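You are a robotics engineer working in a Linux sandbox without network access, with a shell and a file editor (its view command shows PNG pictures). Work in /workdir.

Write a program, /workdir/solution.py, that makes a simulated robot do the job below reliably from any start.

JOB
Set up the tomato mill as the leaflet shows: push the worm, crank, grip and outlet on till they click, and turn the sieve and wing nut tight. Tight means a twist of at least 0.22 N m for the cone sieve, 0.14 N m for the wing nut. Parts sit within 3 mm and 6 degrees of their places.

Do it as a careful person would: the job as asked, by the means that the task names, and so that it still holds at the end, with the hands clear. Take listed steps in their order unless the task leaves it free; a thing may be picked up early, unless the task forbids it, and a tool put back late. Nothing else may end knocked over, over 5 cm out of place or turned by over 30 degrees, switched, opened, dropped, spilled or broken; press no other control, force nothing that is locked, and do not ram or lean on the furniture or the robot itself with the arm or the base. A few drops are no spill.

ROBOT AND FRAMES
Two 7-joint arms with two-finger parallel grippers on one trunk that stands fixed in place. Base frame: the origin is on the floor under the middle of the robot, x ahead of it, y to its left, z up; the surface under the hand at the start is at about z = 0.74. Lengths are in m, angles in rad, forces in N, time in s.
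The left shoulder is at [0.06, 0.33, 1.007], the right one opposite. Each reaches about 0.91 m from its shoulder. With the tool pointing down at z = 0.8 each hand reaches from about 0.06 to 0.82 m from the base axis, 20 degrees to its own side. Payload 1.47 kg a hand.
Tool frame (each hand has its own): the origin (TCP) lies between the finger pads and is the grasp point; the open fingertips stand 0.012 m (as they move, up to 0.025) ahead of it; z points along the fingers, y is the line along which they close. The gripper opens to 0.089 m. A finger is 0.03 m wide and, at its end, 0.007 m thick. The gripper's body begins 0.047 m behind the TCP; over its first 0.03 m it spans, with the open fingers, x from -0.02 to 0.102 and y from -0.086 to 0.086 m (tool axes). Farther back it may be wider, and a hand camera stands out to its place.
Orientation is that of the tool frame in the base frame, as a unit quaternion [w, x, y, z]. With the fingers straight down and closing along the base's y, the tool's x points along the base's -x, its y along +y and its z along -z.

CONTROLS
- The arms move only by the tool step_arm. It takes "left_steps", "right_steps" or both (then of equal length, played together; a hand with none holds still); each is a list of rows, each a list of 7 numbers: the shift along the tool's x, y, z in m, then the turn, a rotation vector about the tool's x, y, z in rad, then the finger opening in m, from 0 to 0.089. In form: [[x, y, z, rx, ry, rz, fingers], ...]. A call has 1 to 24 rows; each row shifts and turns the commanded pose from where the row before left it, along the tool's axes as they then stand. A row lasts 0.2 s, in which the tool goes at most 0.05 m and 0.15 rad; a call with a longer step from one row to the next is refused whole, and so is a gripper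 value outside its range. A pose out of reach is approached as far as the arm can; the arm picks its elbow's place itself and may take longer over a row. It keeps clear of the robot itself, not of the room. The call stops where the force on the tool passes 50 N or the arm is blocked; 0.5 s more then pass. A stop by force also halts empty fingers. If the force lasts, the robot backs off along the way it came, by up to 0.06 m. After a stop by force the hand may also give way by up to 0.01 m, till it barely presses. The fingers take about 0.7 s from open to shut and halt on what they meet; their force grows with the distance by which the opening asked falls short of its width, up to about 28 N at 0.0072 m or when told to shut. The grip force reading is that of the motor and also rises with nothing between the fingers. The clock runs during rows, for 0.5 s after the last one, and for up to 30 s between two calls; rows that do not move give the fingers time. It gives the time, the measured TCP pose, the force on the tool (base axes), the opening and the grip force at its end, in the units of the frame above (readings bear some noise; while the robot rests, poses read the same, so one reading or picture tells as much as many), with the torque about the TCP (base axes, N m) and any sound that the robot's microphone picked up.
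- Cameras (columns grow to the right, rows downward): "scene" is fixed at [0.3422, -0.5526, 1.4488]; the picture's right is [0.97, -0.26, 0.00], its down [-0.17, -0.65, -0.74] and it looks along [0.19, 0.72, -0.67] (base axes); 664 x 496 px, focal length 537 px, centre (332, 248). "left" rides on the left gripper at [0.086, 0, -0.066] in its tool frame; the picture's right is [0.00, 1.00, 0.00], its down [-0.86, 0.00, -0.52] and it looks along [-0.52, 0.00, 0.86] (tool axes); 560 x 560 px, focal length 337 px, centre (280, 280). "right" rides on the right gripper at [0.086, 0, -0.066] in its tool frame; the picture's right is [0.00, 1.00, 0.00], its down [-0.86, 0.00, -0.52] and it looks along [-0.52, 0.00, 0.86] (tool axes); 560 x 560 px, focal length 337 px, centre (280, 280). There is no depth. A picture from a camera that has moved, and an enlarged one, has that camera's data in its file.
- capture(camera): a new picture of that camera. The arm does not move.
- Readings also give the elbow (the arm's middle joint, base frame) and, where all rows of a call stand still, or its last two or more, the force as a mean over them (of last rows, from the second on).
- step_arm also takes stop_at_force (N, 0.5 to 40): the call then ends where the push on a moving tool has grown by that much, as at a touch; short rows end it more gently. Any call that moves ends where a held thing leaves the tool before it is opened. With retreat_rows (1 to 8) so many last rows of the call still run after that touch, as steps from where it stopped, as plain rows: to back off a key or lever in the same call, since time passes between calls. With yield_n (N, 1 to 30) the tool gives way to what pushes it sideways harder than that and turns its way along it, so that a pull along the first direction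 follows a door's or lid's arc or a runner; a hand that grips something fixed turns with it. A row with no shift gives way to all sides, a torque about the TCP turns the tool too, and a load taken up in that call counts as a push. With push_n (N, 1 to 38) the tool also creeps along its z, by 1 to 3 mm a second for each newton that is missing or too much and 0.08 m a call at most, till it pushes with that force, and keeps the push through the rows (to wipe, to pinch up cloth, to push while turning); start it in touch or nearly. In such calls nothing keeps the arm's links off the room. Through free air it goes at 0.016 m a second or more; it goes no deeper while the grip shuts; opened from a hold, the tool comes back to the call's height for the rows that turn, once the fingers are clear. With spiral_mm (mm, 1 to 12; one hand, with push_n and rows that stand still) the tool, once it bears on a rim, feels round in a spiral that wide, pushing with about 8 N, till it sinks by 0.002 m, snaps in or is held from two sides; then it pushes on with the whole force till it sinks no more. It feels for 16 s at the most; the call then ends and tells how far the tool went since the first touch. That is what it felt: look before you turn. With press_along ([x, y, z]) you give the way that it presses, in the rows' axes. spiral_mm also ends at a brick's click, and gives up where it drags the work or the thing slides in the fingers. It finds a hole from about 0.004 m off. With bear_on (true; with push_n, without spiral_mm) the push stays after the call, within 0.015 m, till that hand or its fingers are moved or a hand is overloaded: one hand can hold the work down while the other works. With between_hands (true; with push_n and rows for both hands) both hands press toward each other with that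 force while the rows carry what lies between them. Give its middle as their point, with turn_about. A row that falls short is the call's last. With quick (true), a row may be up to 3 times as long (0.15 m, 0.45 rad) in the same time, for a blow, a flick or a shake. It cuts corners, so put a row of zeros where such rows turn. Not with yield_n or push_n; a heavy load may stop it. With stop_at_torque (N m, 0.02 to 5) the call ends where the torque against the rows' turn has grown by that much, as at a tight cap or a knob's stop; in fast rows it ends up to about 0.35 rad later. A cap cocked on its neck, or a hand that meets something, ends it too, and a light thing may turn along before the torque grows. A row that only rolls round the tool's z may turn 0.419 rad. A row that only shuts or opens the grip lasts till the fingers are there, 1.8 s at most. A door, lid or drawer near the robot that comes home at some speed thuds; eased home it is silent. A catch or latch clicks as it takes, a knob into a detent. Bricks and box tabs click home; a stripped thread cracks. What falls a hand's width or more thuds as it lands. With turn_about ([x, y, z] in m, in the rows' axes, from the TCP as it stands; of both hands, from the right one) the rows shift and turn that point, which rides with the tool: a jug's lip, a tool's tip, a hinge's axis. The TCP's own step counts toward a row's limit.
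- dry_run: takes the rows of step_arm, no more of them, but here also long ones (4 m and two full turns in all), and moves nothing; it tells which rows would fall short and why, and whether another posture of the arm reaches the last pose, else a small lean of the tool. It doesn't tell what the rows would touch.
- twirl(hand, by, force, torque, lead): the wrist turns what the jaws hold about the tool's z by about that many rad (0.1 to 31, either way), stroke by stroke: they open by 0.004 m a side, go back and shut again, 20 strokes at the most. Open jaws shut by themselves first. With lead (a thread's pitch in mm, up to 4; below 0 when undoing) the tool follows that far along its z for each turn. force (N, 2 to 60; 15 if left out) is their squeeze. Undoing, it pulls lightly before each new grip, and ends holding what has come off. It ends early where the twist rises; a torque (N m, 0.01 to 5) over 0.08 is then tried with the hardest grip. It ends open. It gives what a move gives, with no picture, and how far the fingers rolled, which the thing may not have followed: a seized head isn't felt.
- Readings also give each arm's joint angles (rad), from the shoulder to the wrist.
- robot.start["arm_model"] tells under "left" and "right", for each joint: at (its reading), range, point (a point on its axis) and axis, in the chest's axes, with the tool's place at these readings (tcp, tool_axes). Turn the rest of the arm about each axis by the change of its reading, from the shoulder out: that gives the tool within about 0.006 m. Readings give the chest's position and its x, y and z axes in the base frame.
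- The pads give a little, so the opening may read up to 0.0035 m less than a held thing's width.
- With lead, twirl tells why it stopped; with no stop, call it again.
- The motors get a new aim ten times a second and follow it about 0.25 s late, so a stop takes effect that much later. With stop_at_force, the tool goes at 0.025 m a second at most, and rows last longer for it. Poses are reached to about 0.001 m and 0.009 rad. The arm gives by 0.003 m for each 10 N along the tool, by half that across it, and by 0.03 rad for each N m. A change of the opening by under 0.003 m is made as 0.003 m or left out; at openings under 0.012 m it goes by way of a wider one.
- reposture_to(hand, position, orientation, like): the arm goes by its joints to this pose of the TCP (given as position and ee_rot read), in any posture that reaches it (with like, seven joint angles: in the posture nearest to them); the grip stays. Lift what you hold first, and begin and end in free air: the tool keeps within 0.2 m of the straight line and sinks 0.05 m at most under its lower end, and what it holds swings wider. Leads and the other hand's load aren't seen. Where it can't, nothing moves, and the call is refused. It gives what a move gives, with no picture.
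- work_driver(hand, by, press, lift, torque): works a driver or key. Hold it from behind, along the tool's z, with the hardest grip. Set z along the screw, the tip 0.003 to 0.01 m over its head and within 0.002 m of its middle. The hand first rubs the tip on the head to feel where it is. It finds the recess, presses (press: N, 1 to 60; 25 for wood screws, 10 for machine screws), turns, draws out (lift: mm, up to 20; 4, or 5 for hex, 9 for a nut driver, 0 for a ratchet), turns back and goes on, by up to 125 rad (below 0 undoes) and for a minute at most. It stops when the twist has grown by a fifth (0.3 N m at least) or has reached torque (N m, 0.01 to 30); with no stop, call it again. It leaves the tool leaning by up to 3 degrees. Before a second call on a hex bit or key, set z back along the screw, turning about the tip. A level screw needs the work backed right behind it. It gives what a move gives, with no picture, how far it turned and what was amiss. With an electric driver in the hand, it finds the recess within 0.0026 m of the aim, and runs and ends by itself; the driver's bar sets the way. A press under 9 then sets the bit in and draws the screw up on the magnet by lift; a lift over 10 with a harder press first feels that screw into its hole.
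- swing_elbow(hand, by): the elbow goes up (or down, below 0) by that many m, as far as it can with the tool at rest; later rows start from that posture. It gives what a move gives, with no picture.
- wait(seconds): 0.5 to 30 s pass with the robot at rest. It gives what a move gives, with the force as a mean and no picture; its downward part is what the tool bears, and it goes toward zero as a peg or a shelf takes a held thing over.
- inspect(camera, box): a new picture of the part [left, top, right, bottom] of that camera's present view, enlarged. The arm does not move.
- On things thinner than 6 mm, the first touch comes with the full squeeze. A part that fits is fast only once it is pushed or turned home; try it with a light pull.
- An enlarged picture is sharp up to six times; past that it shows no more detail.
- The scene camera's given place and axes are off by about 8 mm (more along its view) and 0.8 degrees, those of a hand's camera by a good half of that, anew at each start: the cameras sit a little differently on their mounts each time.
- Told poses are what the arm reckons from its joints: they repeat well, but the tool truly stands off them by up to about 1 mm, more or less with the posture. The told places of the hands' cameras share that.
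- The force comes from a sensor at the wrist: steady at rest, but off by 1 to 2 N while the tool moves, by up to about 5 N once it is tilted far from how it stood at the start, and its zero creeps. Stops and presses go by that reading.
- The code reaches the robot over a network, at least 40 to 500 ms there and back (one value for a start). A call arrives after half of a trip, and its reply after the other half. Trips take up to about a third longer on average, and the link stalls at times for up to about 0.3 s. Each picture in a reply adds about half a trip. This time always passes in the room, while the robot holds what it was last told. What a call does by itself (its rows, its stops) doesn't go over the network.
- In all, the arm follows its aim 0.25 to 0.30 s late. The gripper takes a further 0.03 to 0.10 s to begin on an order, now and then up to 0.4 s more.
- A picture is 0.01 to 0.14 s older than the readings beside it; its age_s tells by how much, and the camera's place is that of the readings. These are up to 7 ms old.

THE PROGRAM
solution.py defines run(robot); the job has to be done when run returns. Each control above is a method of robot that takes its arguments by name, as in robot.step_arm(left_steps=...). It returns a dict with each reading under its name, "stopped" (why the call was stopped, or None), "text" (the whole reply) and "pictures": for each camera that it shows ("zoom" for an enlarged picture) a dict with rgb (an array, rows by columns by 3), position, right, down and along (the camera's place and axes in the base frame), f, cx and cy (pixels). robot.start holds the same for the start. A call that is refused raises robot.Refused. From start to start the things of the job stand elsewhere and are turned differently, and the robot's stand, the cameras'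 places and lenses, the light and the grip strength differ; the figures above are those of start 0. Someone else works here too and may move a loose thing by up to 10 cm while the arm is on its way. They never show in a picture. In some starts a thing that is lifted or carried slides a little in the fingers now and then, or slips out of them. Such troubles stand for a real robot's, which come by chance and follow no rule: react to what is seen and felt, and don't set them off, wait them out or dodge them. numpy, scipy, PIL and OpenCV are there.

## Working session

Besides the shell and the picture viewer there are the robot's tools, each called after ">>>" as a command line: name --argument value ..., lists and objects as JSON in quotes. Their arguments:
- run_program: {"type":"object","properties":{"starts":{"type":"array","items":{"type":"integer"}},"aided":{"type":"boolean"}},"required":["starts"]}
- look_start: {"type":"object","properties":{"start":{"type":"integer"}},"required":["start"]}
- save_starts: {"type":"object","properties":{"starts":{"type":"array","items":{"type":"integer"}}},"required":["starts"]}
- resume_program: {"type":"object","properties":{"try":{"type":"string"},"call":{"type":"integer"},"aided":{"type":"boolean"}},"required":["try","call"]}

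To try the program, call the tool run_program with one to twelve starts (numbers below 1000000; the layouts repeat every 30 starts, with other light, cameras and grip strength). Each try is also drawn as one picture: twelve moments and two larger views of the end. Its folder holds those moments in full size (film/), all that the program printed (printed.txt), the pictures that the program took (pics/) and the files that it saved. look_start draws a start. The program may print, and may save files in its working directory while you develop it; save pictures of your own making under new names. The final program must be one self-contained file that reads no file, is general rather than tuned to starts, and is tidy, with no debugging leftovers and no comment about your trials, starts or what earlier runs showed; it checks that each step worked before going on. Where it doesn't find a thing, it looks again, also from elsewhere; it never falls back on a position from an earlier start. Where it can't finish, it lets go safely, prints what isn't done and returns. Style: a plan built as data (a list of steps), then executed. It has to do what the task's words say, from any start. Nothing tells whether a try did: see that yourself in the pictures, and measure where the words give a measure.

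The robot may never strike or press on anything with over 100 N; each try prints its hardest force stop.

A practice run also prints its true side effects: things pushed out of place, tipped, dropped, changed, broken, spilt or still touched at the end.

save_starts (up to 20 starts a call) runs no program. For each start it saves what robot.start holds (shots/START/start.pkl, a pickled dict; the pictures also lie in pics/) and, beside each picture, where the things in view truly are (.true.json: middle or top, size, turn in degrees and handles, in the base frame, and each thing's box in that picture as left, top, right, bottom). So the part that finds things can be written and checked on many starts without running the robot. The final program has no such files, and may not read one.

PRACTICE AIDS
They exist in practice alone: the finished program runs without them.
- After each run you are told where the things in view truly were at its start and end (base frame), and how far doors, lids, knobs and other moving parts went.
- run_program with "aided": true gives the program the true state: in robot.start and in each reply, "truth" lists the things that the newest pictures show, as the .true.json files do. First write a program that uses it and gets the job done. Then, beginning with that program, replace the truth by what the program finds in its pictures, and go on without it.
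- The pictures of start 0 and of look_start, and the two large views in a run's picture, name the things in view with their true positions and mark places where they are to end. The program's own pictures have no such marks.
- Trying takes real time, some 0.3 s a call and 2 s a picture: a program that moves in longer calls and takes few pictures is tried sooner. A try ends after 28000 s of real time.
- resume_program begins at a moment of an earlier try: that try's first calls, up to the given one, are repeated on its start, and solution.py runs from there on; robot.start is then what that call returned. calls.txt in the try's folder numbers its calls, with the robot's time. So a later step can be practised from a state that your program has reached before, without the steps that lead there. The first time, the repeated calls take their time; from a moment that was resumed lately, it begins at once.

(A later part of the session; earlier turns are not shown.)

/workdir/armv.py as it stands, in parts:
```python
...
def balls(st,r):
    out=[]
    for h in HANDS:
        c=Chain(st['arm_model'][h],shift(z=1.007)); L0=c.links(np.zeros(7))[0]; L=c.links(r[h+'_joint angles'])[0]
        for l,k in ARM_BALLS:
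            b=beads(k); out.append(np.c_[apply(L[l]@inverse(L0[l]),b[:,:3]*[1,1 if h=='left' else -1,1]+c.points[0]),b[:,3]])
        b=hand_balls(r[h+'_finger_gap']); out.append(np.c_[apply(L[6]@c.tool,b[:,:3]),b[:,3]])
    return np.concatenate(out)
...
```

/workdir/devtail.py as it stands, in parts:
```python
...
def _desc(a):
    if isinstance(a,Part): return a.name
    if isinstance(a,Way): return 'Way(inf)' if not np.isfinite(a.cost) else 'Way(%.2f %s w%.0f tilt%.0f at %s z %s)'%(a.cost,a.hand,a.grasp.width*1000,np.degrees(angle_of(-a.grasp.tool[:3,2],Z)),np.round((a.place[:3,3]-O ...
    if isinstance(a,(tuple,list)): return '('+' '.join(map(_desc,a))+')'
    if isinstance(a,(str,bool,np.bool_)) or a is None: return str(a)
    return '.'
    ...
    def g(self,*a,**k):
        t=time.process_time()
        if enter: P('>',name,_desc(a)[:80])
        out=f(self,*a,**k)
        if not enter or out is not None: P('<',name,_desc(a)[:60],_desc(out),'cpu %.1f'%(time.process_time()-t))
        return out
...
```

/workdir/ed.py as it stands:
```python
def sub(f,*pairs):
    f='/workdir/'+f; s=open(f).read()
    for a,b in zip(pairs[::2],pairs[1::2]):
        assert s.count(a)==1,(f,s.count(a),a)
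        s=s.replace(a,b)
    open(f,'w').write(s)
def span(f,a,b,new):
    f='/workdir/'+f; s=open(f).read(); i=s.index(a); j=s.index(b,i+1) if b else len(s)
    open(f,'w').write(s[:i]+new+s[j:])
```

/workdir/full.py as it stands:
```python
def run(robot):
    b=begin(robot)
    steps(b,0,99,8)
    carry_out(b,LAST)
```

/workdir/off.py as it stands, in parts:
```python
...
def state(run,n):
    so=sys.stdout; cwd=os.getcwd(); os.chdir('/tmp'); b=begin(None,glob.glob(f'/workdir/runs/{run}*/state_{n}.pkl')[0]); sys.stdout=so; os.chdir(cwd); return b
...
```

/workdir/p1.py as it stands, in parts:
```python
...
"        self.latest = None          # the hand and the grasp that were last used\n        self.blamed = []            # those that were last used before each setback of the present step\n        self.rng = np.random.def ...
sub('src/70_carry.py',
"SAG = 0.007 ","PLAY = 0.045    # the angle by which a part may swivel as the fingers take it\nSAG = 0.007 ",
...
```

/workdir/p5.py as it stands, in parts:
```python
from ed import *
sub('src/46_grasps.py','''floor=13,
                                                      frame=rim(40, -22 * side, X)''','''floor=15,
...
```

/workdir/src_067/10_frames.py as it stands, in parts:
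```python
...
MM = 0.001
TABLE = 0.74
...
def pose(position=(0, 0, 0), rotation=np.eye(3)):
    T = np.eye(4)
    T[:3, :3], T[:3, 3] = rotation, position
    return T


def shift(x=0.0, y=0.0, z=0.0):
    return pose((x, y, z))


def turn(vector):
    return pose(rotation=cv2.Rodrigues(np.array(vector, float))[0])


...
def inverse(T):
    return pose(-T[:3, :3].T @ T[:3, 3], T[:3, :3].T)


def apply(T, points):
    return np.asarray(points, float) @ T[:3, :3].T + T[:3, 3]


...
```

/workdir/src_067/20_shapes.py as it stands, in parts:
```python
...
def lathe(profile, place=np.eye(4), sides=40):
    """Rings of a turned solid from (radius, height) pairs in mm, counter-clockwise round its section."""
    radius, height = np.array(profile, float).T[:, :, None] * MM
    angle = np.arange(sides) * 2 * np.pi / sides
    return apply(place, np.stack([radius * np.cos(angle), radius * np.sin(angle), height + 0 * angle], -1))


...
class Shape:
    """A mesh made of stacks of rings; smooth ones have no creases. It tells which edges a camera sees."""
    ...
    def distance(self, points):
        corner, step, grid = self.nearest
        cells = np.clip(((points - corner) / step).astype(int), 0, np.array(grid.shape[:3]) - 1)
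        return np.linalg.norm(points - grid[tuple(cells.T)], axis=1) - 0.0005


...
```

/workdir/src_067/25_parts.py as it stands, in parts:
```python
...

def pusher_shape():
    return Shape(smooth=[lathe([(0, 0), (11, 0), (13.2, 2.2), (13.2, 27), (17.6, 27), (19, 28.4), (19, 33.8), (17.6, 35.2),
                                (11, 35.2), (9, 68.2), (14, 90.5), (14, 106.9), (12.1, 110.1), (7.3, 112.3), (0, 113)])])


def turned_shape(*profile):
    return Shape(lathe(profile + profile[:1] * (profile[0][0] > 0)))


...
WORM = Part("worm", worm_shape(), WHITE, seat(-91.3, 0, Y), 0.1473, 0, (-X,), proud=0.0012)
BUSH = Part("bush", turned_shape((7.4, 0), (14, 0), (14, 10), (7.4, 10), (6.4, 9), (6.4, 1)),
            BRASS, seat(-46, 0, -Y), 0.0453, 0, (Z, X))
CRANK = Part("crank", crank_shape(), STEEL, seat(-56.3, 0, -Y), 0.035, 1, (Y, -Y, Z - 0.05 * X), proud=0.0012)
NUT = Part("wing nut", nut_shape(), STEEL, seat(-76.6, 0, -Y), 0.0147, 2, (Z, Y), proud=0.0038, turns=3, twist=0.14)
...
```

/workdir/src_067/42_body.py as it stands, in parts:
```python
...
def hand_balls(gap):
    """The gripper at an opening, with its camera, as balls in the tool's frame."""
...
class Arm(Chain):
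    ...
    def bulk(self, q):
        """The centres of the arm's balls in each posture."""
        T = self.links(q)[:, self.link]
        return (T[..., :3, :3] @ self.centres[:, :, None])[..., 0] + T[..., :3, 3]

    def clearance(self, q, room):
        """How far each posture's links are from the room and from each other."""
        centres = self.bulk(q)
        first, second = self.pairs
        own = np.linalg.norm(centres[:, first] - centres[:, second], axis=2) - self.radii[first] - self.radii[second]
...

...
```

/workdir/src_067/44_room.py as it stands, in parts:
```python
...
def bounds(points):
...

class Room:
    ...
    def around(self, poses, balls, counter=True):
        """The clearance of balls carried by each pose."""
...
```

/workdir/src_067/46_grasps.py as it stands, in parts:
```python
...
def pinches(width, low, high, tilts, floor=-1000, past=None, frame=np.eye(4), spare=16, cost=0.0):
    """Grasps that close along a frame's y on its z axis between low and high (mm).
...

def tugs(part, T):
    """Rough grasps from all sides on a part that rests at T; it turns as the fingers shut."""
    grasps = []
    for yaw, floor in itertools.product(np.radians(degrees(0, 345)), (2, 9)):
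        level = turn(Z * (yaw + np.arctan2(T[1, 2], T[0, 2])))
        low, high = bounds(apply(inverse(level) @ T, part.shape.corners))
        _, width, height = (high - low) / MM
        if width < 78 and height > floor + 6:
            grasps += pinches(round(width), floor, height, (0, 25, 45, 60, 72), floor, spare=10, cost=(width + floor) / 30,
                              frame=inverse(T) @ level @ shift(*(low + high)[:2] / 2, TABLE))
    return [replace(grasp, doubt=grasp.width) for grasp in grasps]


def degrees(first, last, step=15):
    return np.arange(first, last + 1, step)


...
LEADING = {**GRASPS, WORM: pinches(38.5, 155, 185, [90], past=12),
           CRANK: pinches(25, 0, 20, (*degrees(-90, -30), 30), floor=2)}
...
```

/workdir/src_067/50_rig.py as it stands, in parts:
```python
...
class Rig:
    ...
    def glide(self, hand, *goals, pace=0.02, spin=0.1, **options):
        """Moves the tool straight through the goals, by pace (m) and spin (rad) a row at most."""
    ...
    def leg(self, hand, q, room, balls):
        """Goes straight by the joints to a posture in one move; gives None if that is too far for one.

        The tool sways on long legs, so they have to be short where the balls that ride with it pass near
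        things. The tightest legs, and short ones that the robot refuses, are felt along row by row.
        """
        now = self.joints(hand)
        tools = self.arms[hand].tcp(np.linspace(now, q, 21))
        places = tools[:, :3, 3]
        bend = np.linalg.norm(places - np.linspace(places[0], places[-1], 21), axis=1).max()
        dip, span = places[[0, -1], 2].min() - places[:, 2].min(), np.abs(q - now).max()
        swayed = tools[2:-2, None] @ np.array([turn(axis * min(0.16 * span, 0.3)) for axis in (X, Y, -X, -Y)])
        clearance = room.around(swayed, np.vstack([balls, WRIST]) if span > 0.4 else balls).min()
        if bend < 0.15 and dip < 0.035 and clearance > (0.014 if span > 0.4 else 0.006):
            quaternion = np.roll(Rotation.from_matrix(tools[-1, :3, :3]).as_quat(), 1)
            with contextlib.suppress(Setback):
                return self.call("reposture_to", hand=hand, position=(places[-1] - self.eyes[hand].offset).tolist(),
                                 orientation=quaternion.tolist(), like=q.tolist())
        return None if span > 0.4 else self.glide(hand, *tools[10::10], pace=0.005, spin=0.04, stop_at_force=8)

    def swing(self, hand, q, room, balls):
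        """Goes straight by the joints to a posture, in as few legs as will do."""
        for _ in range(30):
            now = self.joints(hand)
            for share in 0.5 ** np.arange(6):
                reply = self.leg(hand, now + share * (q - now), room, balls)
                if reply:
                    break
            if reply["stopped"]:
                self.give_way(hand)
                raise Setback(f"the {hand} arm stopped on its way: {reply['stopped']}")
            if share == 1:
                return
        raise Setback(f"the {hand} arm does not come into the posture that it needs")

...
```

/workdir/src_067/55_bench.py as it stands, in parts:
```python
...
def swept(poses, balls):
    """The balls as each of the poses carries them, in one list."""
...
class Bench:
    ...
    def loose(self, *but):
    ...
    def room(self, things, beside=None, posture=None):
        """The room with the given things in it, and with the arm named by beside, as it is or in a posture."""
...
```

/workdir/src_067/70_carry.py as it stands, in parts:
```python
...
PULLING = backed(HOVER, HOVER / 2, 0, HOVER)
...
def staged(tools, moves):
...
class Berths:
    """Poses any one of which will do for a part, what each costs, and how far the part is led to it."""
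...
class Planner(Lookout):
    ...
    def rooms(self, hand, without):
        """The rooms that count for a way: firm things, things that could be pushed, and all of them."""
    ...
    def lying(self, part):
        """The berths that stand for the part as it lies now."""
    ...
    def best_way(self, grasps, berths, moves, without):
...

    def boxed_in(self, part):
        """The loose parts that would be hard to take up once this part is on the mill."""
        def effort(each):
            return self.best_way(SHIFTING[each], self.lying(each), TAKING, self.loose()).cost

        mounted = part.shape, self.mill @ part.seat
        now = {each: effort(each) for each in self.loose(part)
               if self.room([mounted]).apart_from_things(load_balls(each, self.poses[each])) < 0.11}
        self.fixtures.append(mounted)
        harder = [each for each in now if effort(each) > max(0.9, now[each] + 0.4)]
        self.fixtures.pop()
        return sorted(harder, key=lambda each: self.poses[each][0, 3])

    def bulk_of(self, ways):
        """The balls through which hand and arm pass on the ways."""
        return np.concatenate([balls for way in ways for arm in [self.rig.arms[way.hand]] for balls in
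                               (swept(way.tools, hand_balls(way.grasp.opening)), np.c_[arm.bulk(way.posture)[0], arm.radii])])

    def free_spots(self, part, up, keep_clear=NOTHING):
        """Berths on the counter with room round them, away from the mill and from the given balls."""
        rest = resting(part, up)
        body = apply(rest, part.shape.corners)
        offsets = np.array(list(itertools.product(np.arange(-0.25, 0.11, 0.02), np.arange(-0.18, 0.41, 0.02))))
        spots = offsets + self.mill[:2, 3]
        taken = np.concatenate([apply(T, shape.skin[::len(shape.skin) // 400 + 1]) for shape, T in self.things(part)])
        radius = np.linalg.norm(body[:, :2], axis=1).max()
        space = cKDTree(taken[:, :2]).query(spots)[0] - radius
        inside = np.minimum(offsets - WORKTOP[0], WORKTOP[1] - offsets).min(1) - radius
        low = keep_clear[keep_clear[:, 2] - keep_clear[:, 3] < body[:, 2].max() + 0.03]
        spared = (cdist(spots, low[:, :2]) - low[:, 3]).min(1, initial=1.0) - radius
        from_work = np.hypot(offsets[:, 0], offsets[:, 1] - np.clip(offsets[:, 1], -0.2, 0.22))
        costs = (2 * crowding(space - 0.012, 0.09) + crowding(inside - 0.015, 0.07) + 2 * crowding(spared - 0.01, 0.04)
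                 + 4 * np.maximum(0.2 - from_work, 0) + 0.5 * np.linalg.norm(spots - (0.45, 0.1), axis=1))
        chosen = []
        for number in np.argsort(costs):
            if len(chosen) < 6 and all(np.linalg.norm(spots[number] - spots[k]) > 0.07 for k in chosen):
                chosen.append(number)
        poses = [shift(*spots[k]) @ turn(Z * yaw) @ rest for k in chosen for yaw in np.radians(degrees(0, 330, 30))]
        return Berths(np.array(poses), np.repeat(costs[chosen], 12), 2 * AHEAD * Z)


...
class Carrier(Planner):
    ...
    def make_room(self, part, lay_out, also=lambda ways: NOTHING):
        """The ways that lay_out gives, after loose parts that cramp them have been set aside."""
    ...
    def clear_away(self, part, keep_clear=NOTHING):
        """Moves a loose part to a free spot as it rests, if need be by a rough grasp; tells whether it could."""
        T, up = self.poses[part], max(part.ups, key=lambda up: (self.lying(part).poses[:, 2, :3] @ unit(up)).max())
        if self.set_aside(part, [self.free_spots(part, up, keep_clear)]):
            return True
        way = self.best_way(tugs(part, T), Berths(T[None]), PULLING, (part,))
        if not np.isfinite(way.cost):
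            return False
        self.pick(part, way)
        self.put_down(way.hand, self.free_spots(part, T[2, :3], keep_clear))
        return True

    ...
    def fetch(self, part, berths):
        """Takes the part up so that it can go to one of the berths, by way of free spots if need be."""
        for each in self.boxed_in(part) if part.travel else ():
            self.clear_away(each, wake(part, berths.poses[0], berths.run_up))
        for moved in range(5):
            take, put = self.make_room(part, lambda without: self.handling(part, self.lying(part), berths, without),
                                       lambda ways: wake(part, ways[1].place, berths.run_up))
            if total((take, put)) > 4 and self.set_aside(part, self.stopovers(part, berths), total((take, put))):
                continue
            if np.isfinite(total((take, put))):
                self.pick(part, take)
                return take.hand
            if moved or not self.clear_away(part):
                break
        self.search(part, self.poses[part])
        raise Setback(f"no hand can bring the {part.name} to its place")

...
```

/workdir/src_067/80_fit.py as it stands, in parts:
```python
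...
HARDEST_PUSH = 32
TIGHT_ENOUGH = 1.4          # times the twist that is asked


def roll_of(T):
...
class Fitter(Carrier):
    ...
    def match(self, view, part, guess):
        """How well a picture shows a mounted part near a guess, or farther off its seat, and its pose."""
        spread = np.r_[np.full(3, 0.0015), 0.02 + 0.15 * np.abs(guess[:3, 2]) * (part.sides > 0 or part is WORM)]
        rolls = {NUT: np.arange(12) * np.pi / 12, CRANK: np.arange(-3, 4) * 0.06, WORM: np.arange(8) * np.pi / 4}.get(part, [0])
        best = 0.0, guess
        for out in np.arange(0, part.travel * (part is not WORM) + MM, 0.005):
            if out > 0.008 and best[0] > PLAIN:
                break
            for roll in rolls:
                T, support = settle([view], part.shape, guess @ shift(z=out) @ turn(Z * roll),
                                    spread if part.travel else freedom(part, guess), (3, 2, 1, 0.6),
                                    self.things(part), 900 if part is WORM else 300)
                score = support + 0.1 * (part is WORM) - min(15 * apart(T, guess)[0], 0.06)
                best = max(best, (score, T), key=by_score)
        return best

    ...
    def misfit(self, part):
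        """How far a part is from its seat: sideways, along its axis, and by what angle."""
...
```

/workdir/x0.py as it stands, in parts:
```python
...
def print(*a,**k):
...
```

```bash
cd /workdir && cat > /tmp/p.py <<'EOF'
from ed import *
sub('src/50_rig.py','return None if span > 0.4 else self.glide','return None if span > 0.15 else self.glide','for _ in range(30):','for _ in range(50):','0.5 ** np.arange(6)','0.5 ** np.arange(8)')
span('src/46_grasps.py','def tugs(','def degrees(','''def tugs(part, T):
    """Rough grasps from all sides on a part that rests at T; it turns as the fingers shut."""
    grasps = []
    for yaw, floor in itertools.product(np.radians(degrees(0, 345)), (2, 9)):
        level = turn(Z * (yaw + np.arctan2(T[1, 2], T[0, 2])))
        low, high = bounds(apply(inverse(level) @ T, part.shape.corners))
        _, width, height = (high - low) / MM
        frame = inverse(T) @ level @ shift(*(low + high)[:2] / 2, TABLE)
        for past, cost in ((None, 0.0), (9, 1.0)) if width < 78 and height > floor + 6 else ():
            grasps += pinches(round(width), floor, height, (0, 15, 30, 45, 60, 70, 78), floor, past, frame,
                              spare=10, cost=cost + (width + floor) / 30)
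    return [replace(grasp, doubt=grasp.width) for grasp in grasps]


''')
EOF
PYTHONPATH=. python /tmp/p.py; cat > t42.py <<'EOF'
from off import *; from off import _desc
for r,n,p in (('063_start10',361,NUT),('063_start12',195,BUSH),('063_start5',416,NUT)):
    b=state(r,n); T=b.poses[p]; G=tugs(p,T)
    for wo in ((p,),(p,CRANK),tuple(b.loose())):
        t=time.time(); w=b.best_way(G,Berths(T[None]),PULLING,wo); print(r,p.name,len(wo),_desc(w),'%.0fs'%(time.time()-t),flush=True)
    firm=b.rooms('left',(p,))[0]
    c=np.array([firm.around(staged((T@g.tool)[None],PULLING),hand_balls(g.opening)).min() for g in G]); k=np.argsort(-c)[:4]
    print([(round(c[i]*1000,1),np.round((T@G[i].tool)[:3,2],2)) for i in k],(c>0.0005).sum())
EOF
python t42.py
```

```text
063_start10 wing nut 1 Way(inf) 5s
063_start10 wing nut 2 Way(inf) 5s
063_start10 wing nut 8 Way(1.12 right w38 tilt53 at [  -0.   98. -120.] z [ 0.85 -0.17 -0.5 ]) 6s
[(np.float32(9.5), array([ 0.82,  0.27, -0.5 ])), (np.float32(9.5), array([ 0.86,  0.05, -0.5 ])), (np.float32(9.5), array([ 0.86,  0.05, -0.5 ])), (np.float32(9.4), array([ 0.53, -0.47, -0.71]))] 92
063_start12 bush 1 Way(4.14 left w28 tilt15 at [ 141.   47. -130.] z [ 0.25 -0.06 -0.97]) 3s
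063_start12 bush 2 Way(4.14 left w28 tilt15 at [ 141.   47. -130.] z [ 0.25 -0.06 -0.97]) 3s
063_start12 bush 10 Way(4.14 left w28 tilt15 at [ 141.   47. -130.] z [ 0.25 -0.06 -0.97]) 2s
[(np.float32(2.5), array([ 0.,  0., -1.])), (np.float32(2.5), array([ 0.,  0., -1.])), (np.float32(2.5), array([ 0.,  0., -1.])), (np.float32(2.5), array([-0.,  0., -1.]))] 390
063_start5 wing nut 1 Way(3.02 right w32 tilt76 at [  19.  -54. -121.] z [ 0.19  0.68 -0.71]) 5s
063_start5 wing nut 2 Way(1.55 left w44 tilt42 at [  19.  -54. -121.] z [ 0.69  0.17 -0.71]) 6s
063_start5 wing nut 8 Way(3.02 right w32 tilt76 at [  19.  -54. -121.] z [ 0.19  0.68 -0.71]) 3s
[(np.float32(2.8), array([-0.69, -0.17, -0.71])), (np.float32(2.1), array([ 0.19,  0.68, -0.71])), (np.float32(1.5), array([-0.84, -0.21, -0.5 ])), (np.float32(1.2), array([-0.91, -0.23, -0.34]))] 5
```

```bash
cd /workdir && cat > /tmp/p.py <<'EOF'
from ed import *
sub('src/70_carry.py','''        way = self.best_way(tugs(part, T), Berths(T[None]), PULLING, (part,))
''','''        way = self.tugging(part)
''','''            if moved or not self.clear_away(part):
                break
''','''            if moved:
                break
            self.make_room(part, lambda without: [self.tugging(part, without)])
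            self.clear_away(part)
''','''    def boxed_in(self, part):''','''    def tugging(self, part, without=()):
        """The handiest way to pull a part out of a corner by a rough grasp."""
        T = self.poses[part]
        return self.best_way(tugs(part, T), Berths(T[None]), PULLING, (part, *without))

    def boxed_in(self, part):''')
EOF
PYTHONPATH=. python /tmp/p.py; grep -n '.\{121,\}' src/*.py; cat src/20_shapes.py src/40_chain.py
```

```text
src/25_parts.py:50:    return Shape(smooth=[lathe([(0, 0), (11, 0), (13.2, 2.2), (13.2, 27), (17.6, 27), (19, 28.4), (19, 33.8), (17.6, 35.2),
src/25_parts.py:51:                                (11, 35.2), (9, 68.2), (14, 90.5), (14, 106.9), (12.1, 110.1), (7.3, 112.3), (0, 113)])])
src/32_find.py:91:    around = ndimage.maximum_filter(best.reshape(grid.shape[:2]), int(max(0.02, min(shape.radius, 0.06)) / step)).ravel()
src/42_body.py:102:        return np.minimum(np.c_[own, trunk].min(1), room.clearance(centres[:, self.outer], self.radii[self.outer]) - 0.005)
src/44_room.py:53:        return min((shape.distance(apply(to_shape, balls[:, :3])) - balls[:, 3]).min() for shape, to_shape, _ in self.things)
src/70_carry.py:152:                               (swept(way.tools, hand_balls(way.grasp.opening)), np.c_[arm.bulk(way.posture)[0], arm.radii])])
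src/80_fit.py:60:        rolls = {NUT: np.arange(12) * np.pi / 12, CRANK: np.arange(-3, 4) * 0.06, WORM: np.arange(8) * np.pi / 4}.get(part, [0])
src/80_fit.py:125:        way, = self.make_room(part, lambda without: [self.best_way(LEADING[part], self.lying(part), moves, (part, *without))])
src/80_fit.py:172:            rig.glide(way.hand, pose(-outward * (self.misfit(part)[1] + 0.005)) @ way.tools[1], pace=0.002, stop_at_force=5)
# ---------------------------------------------------------------- shapes

def lathe(profile, place=np.eye(4), sides=40):
    """Rings of a turned solid from (radius, height) pairs in mm, counter-clockwise round its section."""
    radius, height = np.array(profile, float).T[:, :, None] * MM
    angle = np.arange(sides) * 2 * np.pi / sides
    return apply(place, np.stack([radius * np.cos(angle), radius * np.sin(angle), height + 0 * angle], -1))


def prism(outline, low, high, place=np.eye(4)):
    """Rings of a counter-clockwise outline in mm, drawn out between two heights."""
    outline = np.array(outline, float)
    middle = outline * 0 + outline.mean(0)
    levels = ((middle, low), (outline, low), (outline, high), (middle, high))
    return apply(place, MM * np.array([np.c_[ring, np.full(len(ring), z)] for ring, z in levels]))


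def rounded(half_x, half_y, radius, steps=5):
    corners = []
    for quarter, (sx, sy) in enumerate(((1, 1), (-1, 1), (-1, -1), (1, -1))):
        for angle in (quarter + np.linspace(0, 1, steps)) * np.pi / 2:
            corners.append((sx * (half_x - radius) + radius * np.cos(angle),
                            sy * (half_y - radius) + radius * np.sin(angle)))
    return np.array(corners)


class Shape:
    """A mesh made of stacks of rings; smooth ones have no creases. It tells which edges a camera sees."""

    def __init__(self, *solids, smooth=()):
        edges, triangles, solids = [], [], (*smooth, *solids)
        for rings in solids:
            a, d = rings[:-1], rings[1:]
            b, c = np.roll(a, -1, 1), np.roll(d, -1, 1)
            normal = unit(np.cross(c - a, d - b) / MM ** 2)
            edges.append(np.stack([a, b, normal, np.roll(normal, 1, 0)], 2).reshape(-1, 4, 3))
            edges.append(np.stack([a, d, normal, np.roll(normal, 1, 1)], 2).reshape(-1, 4, 3))
            triangles += [np.stack(corners, 2).reshape(-1, 3, 3) for corners in ((a, b, c), (a, c, d))]
        creased = np.concatenate([np.full(len(run), k >= 2 * len(smooth)) for k, run in enumerate(edges)])
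        edges, triangles = np.concatenate(edges), np.concatenate(triangles)
        real = np.linalg.norm(edges[:, 1] - edges[:, 0], axis=1) > 1e-7
        self.start, self.end, self.side_a, self.side_b = edges[real].transpose(1, 0, 2)
        self.planes = [(side * (self.start + self.end) / 2).sum(1) for side in (self.side_a, self.side_b)]
        self.sharp = creased[real] & ((self.side_a * self.side_b).sum(1) < 0.8)
        normals = np.cross(triangles[:, 1] - triangles[:, 0], triangles[:, 2] - triangles[:, 0])
        area = np.linalg.norm(normals, axis=1) / 2
        real = area > 1e-12
        self.triangles, self.normals, self.areas = triangles[real], unit(normals[real]), area[real]
        self.heights = (self.normals * self.triangles[:, 0]).sum(1)
        self.corners = np.concatenate([rings.reshape(-1, 3) for rings in solids])
        self.middle = (self.corners.min(0) + self.corners.max(0)) / 2
        self.radius = np.linalg.norm(self.corners - self.middle, axis=1).max()
        self.skin, self.dots = self.surface(int(self.areas.sum() / (2.5 * MM) ** 2)), self.surface(16)

    def front(self, T):
        """The triangles that face a camera, in the camera's frame; T is the shape's pose in it."""
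        facing = self.normals @ inverse(T)[:3, 3] > self.heights
        return apply(T, self.triangles[facing].reshape(-1, 3)).reshape(-1, 3, 3)

    def outline(self, eye, count):
        """Points on the edges as seen from eye, hidden or not: edge, place on it, normal, is it a contour."""
        front_a, front_b = self.side_a @ eye > self.planes[0], self.side_b @ eye > self.planes[1]
        contour = front_a != front_b
        edges = np.flatnonzero(contour | self.sharp & front_a)
        ray = unit((self.start[edges] + self.end[edges]) / 2 - eye)
        across = np.cross(self.end[edges] - self.start[edges], ray)
        outward = self.side_a[edges] + self.side_b[edges]
        outward -= ray * (outward * ray).sum(1, keepdims=True)
        across *= np.where((across * outward).sum(1, keepdims=True) < 0, -1, 1)
        normal = unit(np.where(self.sharp[edges, None], across, outward))
        length = (across * normal).sum(1) + 1e-12
        reached = np.cumsum(length)
        marks = (np.arange(count) + 0.5) * reached[-1] / count
        on = np.searchsorted(reached, marks)
        return edges[on], 1 - (reached[on] - marks) / length[on], normal[on], contour[edges[on]]

    def on_edges(self, edge, part):
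        return self.start[edge] + part[:, None] * (self.end - self.start)[edge]

    def surface(self, count):
        """Points spread evenly over the surface."""
        reached = np.cumsum(self.areas)
        face = np.searchsorted(reached, (np.arange(count) + 0.5) * reached[-1] / count)
        weights = np.random.default_rng(0).dirichlet((1, 1, 1), count)
        return (self.triangles[face] * weights[:, :, None]).sum(1)

    def nearest(self):
        """A grid round the shape that holds the nearest surface point: its corner, its step, the grid."""
        step = max(0.0025, self.radius / 50)
        corner = self.corners.min(0) - 0.04
        grid = np.full((*((self.corners.max(0) + 0.04 - corner) / step).astype(int), 3), np.nan, np.float32)
        grid[tuple(((self.skin - corner) / step).astype(int).T)] = self.skin
        cells = ndimage.distance_transform_edt(np.isnan(grid[..., 0]), return_distances=False, return_indices=True)
        return corner, step, grid[tuple(cells)]

    def distance(self, points):
        corner, step, grid = self.nearest
        cells = np.clip(((points - corner) / step).astype(int), 0, np.array(grid.shape[:3]) - 1)
        return np.linalg.norm(points - grid[tuple(cells.T)], axis=1) - 0.0005


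def hidden(points, triangles, slack=1.2 * MM):
    """Which points lie behind one of the triangles; all in a camera's frame."""
    triangles = triangles[functools.reduce(np.minimum, triangles[:, :, 2].T) > 0.01]
    spot = (points[:, :2] / points[:, 2:]).astype(np.float32)
    flat = (triangles[:, :, :2] / triangles[:, :, 2:]).astype(np.float32)
    corners = np.ascontiguousarray(flat.transpose(1, 2, 0))
    (left, top), (right, bottom), x, y = corners.min(0), corners.max(0), spot[:, :1], spot[:, 1:]
    point, face = np.divmod(np.flatnonzero((x > left) & (x < right) & (y > top) & (y < bottom)), max(len(flat), 1))
    arms = flat[face] - spot[point, None]
    first, second = np.roll(arms, -1, 1), np.roll(arms, -2, 1)
    share = first[..., 0] * second[..., 1] - first[..., 1] * second[..., 0]
    inside = (share > 0).all(1) | (share < 0).all(1)
    point, face, share = point[inside], face[inside], share[inside]
    depth = share.sum(1) / (share / triangles[face, :, 2]).sum(1)
    covered = np.zeros(len(points), bool)
    covered[point[depth < points[point, 2] - slack]] = True
    return covered


# ---------------------------------------------------------------- kinematics

class Chain:
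    """One arm's kinematics, worked out for many postures at a time."""

    def __init__(self, model, chest):
        self.zero = np.array(model["at"])
        self.low, self.high = np.array(model["range"]).T
        self.points = apply(chest, model["point"])
        self.axes = unit(model["axis"]) @ chest[:3, :3].T
        self.tool = chest @ aimed(model["tcp"], model["tool_axes"][2], model["tool_axes"][0])
        self.cross = np.array([np.cross(np.eye(3), axis) for axis in self.axes])

    def links(self, q):
        """How each link has moved from the model's posture: postures by 7 by 4 by 4."""
        angle = (np.atleast_2d(q) - self.zero)[:, :, None, None]
        R = np.eye(3) + np.sin(angle) * self.cross + (1 - np.cos(angle)) * (self.cross @ self.cross)
        T = np.zeros(R.shape[:2] + (4, 4))
        T[..., :3, :3], T[..., 3, 3] = R, 1
        T[..., :3, 3] = self.points - (R @ self.points[:, :, None])[..., 0]
        for joint in range(1, 7):
            T[:, joint] = T[:, joint - 1] @ T[:, joint]
        return T

    def tcp(self, q):
        return self.links(q)[:, 6] @ self.tool

    def jacobian(self, q):
        T = self.links(q)
        tool = T[:, 6] @ self.tool
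        axes = (T[..., :3, :3] @ self.axes[:, :, None])[..., 0]
        points = (T[..., :3, :3] @ self.points[:, :, None])[..., 0] + T[..., :3, 3]
        columns = np.concatenate([np.cross(axes, tool[:, None, :3, 3] - points), 0.3 * axes], 2)
        return tool, columns.transpose(0, 2, 1)

    def solve(self, goal, q, rounds):
        """Draws postures toward their goals with the least motion; tells which got there."""
        q = np.array(np.atleast_2d(q), float)
        for left in range(rounds, -1, -1):
            tool, J = self.jacobian(q)
            spin = np.cross(tool[:, :3, :3], goal[..., :3, :3], axis=-2).sum(-1) / 2
            error = np.concatenate([goal[..., :3, 3] - tool[:, :3, 3], 0.3 * spin], 1)
            size = np.linalg.norm(error, axis=1)
            if not left or (size < 1e-5).all():
                return q, (size < 5e-4) & ((tool * goal)[:, :3, :3].sum((1, 2)) > 2)
            damping = (1e-6 + 0.05 * size ** 2)[:, None, None] * np.eye(6)
            Jt = J.transpose(0, 2, 1)
            step = (Jt @ np.linalg.solve(J @ Jt + damping, error[..., None]))[..., 0]
            q += step / np.maximum(1, np.abs(step).max(1, keepdims=True) / 0.6)

    def slack(self, q):
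        """How far the postures are from the nearest end of a joint's range."""
        return np.minimum(q - self.low, self.high - q).min(-1)
```

```bash
cd /workdir && cat > /tmp/p.py <<'EOF'
from ed import *
span('src/25_parts.py','def pusher_shape','def turned_shape','''def pusher_shape():
    profile = [(0, 0), (11, 0), (13.2, 2.2), (13.2, 27), (17.6, 27), (19, 28.4), (19, 33.8), (17.6, 35.2), (11, 35.2),
               (9, 68.2), (14, 90.5), (14, 106.9), (12.1, 110.1), (7.3, 112.3), (0, 113)]
    return Shape(smooth=[lathe(profile)])


''')
sub('src/32_find.py','''    around = ndimage.maximum_filter(best.reshape(grid.shape[:2]), int(max(0.02, min(shape.radius, 0.06)) / step)).ravel()
''','''    around = ndimage.maximum_filter(best.reshape(grid.shape[:2]), int(np.clip(shape.radius, 0.02, 0.06) / step)).ravel()
''')
sub('src/42_body.py','''        return np.minimum(np.c_[own, trunk].min(1), room.clearance(centres[:, self.outer], self.radii[self.outer]) - 0.005)
''','''        outside = room.clearance(centres[:, self.outer], self.radii[self.outer]) - 0.005
        return np.c_[own, trunk, outside].min(1)
''')
sub('src/44_room.py','''        return min((shape.distance(apply(to_shape, balls[:, :3])) - balls[:, 3]).min() for shape, to_shape, _ in self.things)
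''','''        return min((shape.distance(apply(to_shape, balls[:, :3])) - balls[:, 3]).min()
                   for shape, to_shape, _ in self.things)
''')
span('src/70_carry.py','        return np.concatenate([balls for way in ways','    def free_spots','''        balls = []
        for way in ways:
            arm = self.rig.arms[way.hand]
            balls += [swept(way.tools, hand_balls(way.grasp.opening)), np.c_[arm.bulk(way.posture)[0], arm.radii]]
        return np.concatenate(balls)

''')
sub('src/80_fit.py','''        rolls = {NUT: np.arange(12) * np.pi / 12, CRANK: np.arange(-3, 4) * 0.06, WORM: np.arange(8) * np.pi / 4}.get(part, [0])
''','','for roll in rolls:\n                T, support','for roll in LIKELY_ROLLS.get(part, [0]):\n                T, support',
'''TIGHT_ENOUGH = 1.4          # times the twist that is asked
''','''TIGHT_ENOUGH = 1.4          # times the twist that is asked
LIKELY_ROLLS = {NUT: np.arange(12) * np.pi / 12, CRANK: np.arange(-3, 4) * 0.06, WORM: np.arange(8) * np.pi / 4}
''','''        way, = self.make_room(part, lambda without: [self.best_way(LEADING[part], self.lying(part), moves, (part, *without))])
''','''        way, = self.make_room(part, lambda without: [
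            self.best_way(LEADING[part], self.lying(part), moves, (part, *without))])
''','''            rig.glide(way.hand, pose(-outward * (self.misfit(part)[1] + 0.005)) @ way.tools[1], pace=0.002, stop_at_force=5)
''','''            rig.glide(way.hand, pose(-outward * (self.misfit(part)[1] + 0.005)) @ way.tools[1],
                      pace=0.002, stop_at_force=5)
''')
EOF
PYTHONPATH=. python /tmp/p.py; grep -c '.\{121,\}' src/*.py | grep -v ":0"; ./mk.sh "x0.py full.py"; python t42.py 2>&1 | tail -2
```

```text
063_start5 wing nut 8 Way(3.02 right w32 tilt76 at [  19.  -54. -121.] z [ 0.19  0.68 -0.71]) 5s
[(np.float32(2.8), array([-0.69, -0.17, -0.71])), (np.float32(2.1), array([ 0.19,  0.68, -0.71])), (np.float32(1.5), array([-0.84, -0.21, -0.5 ])), (np.float32(1.2), array([-0.91, -0.23, -0.34]))] 5
```

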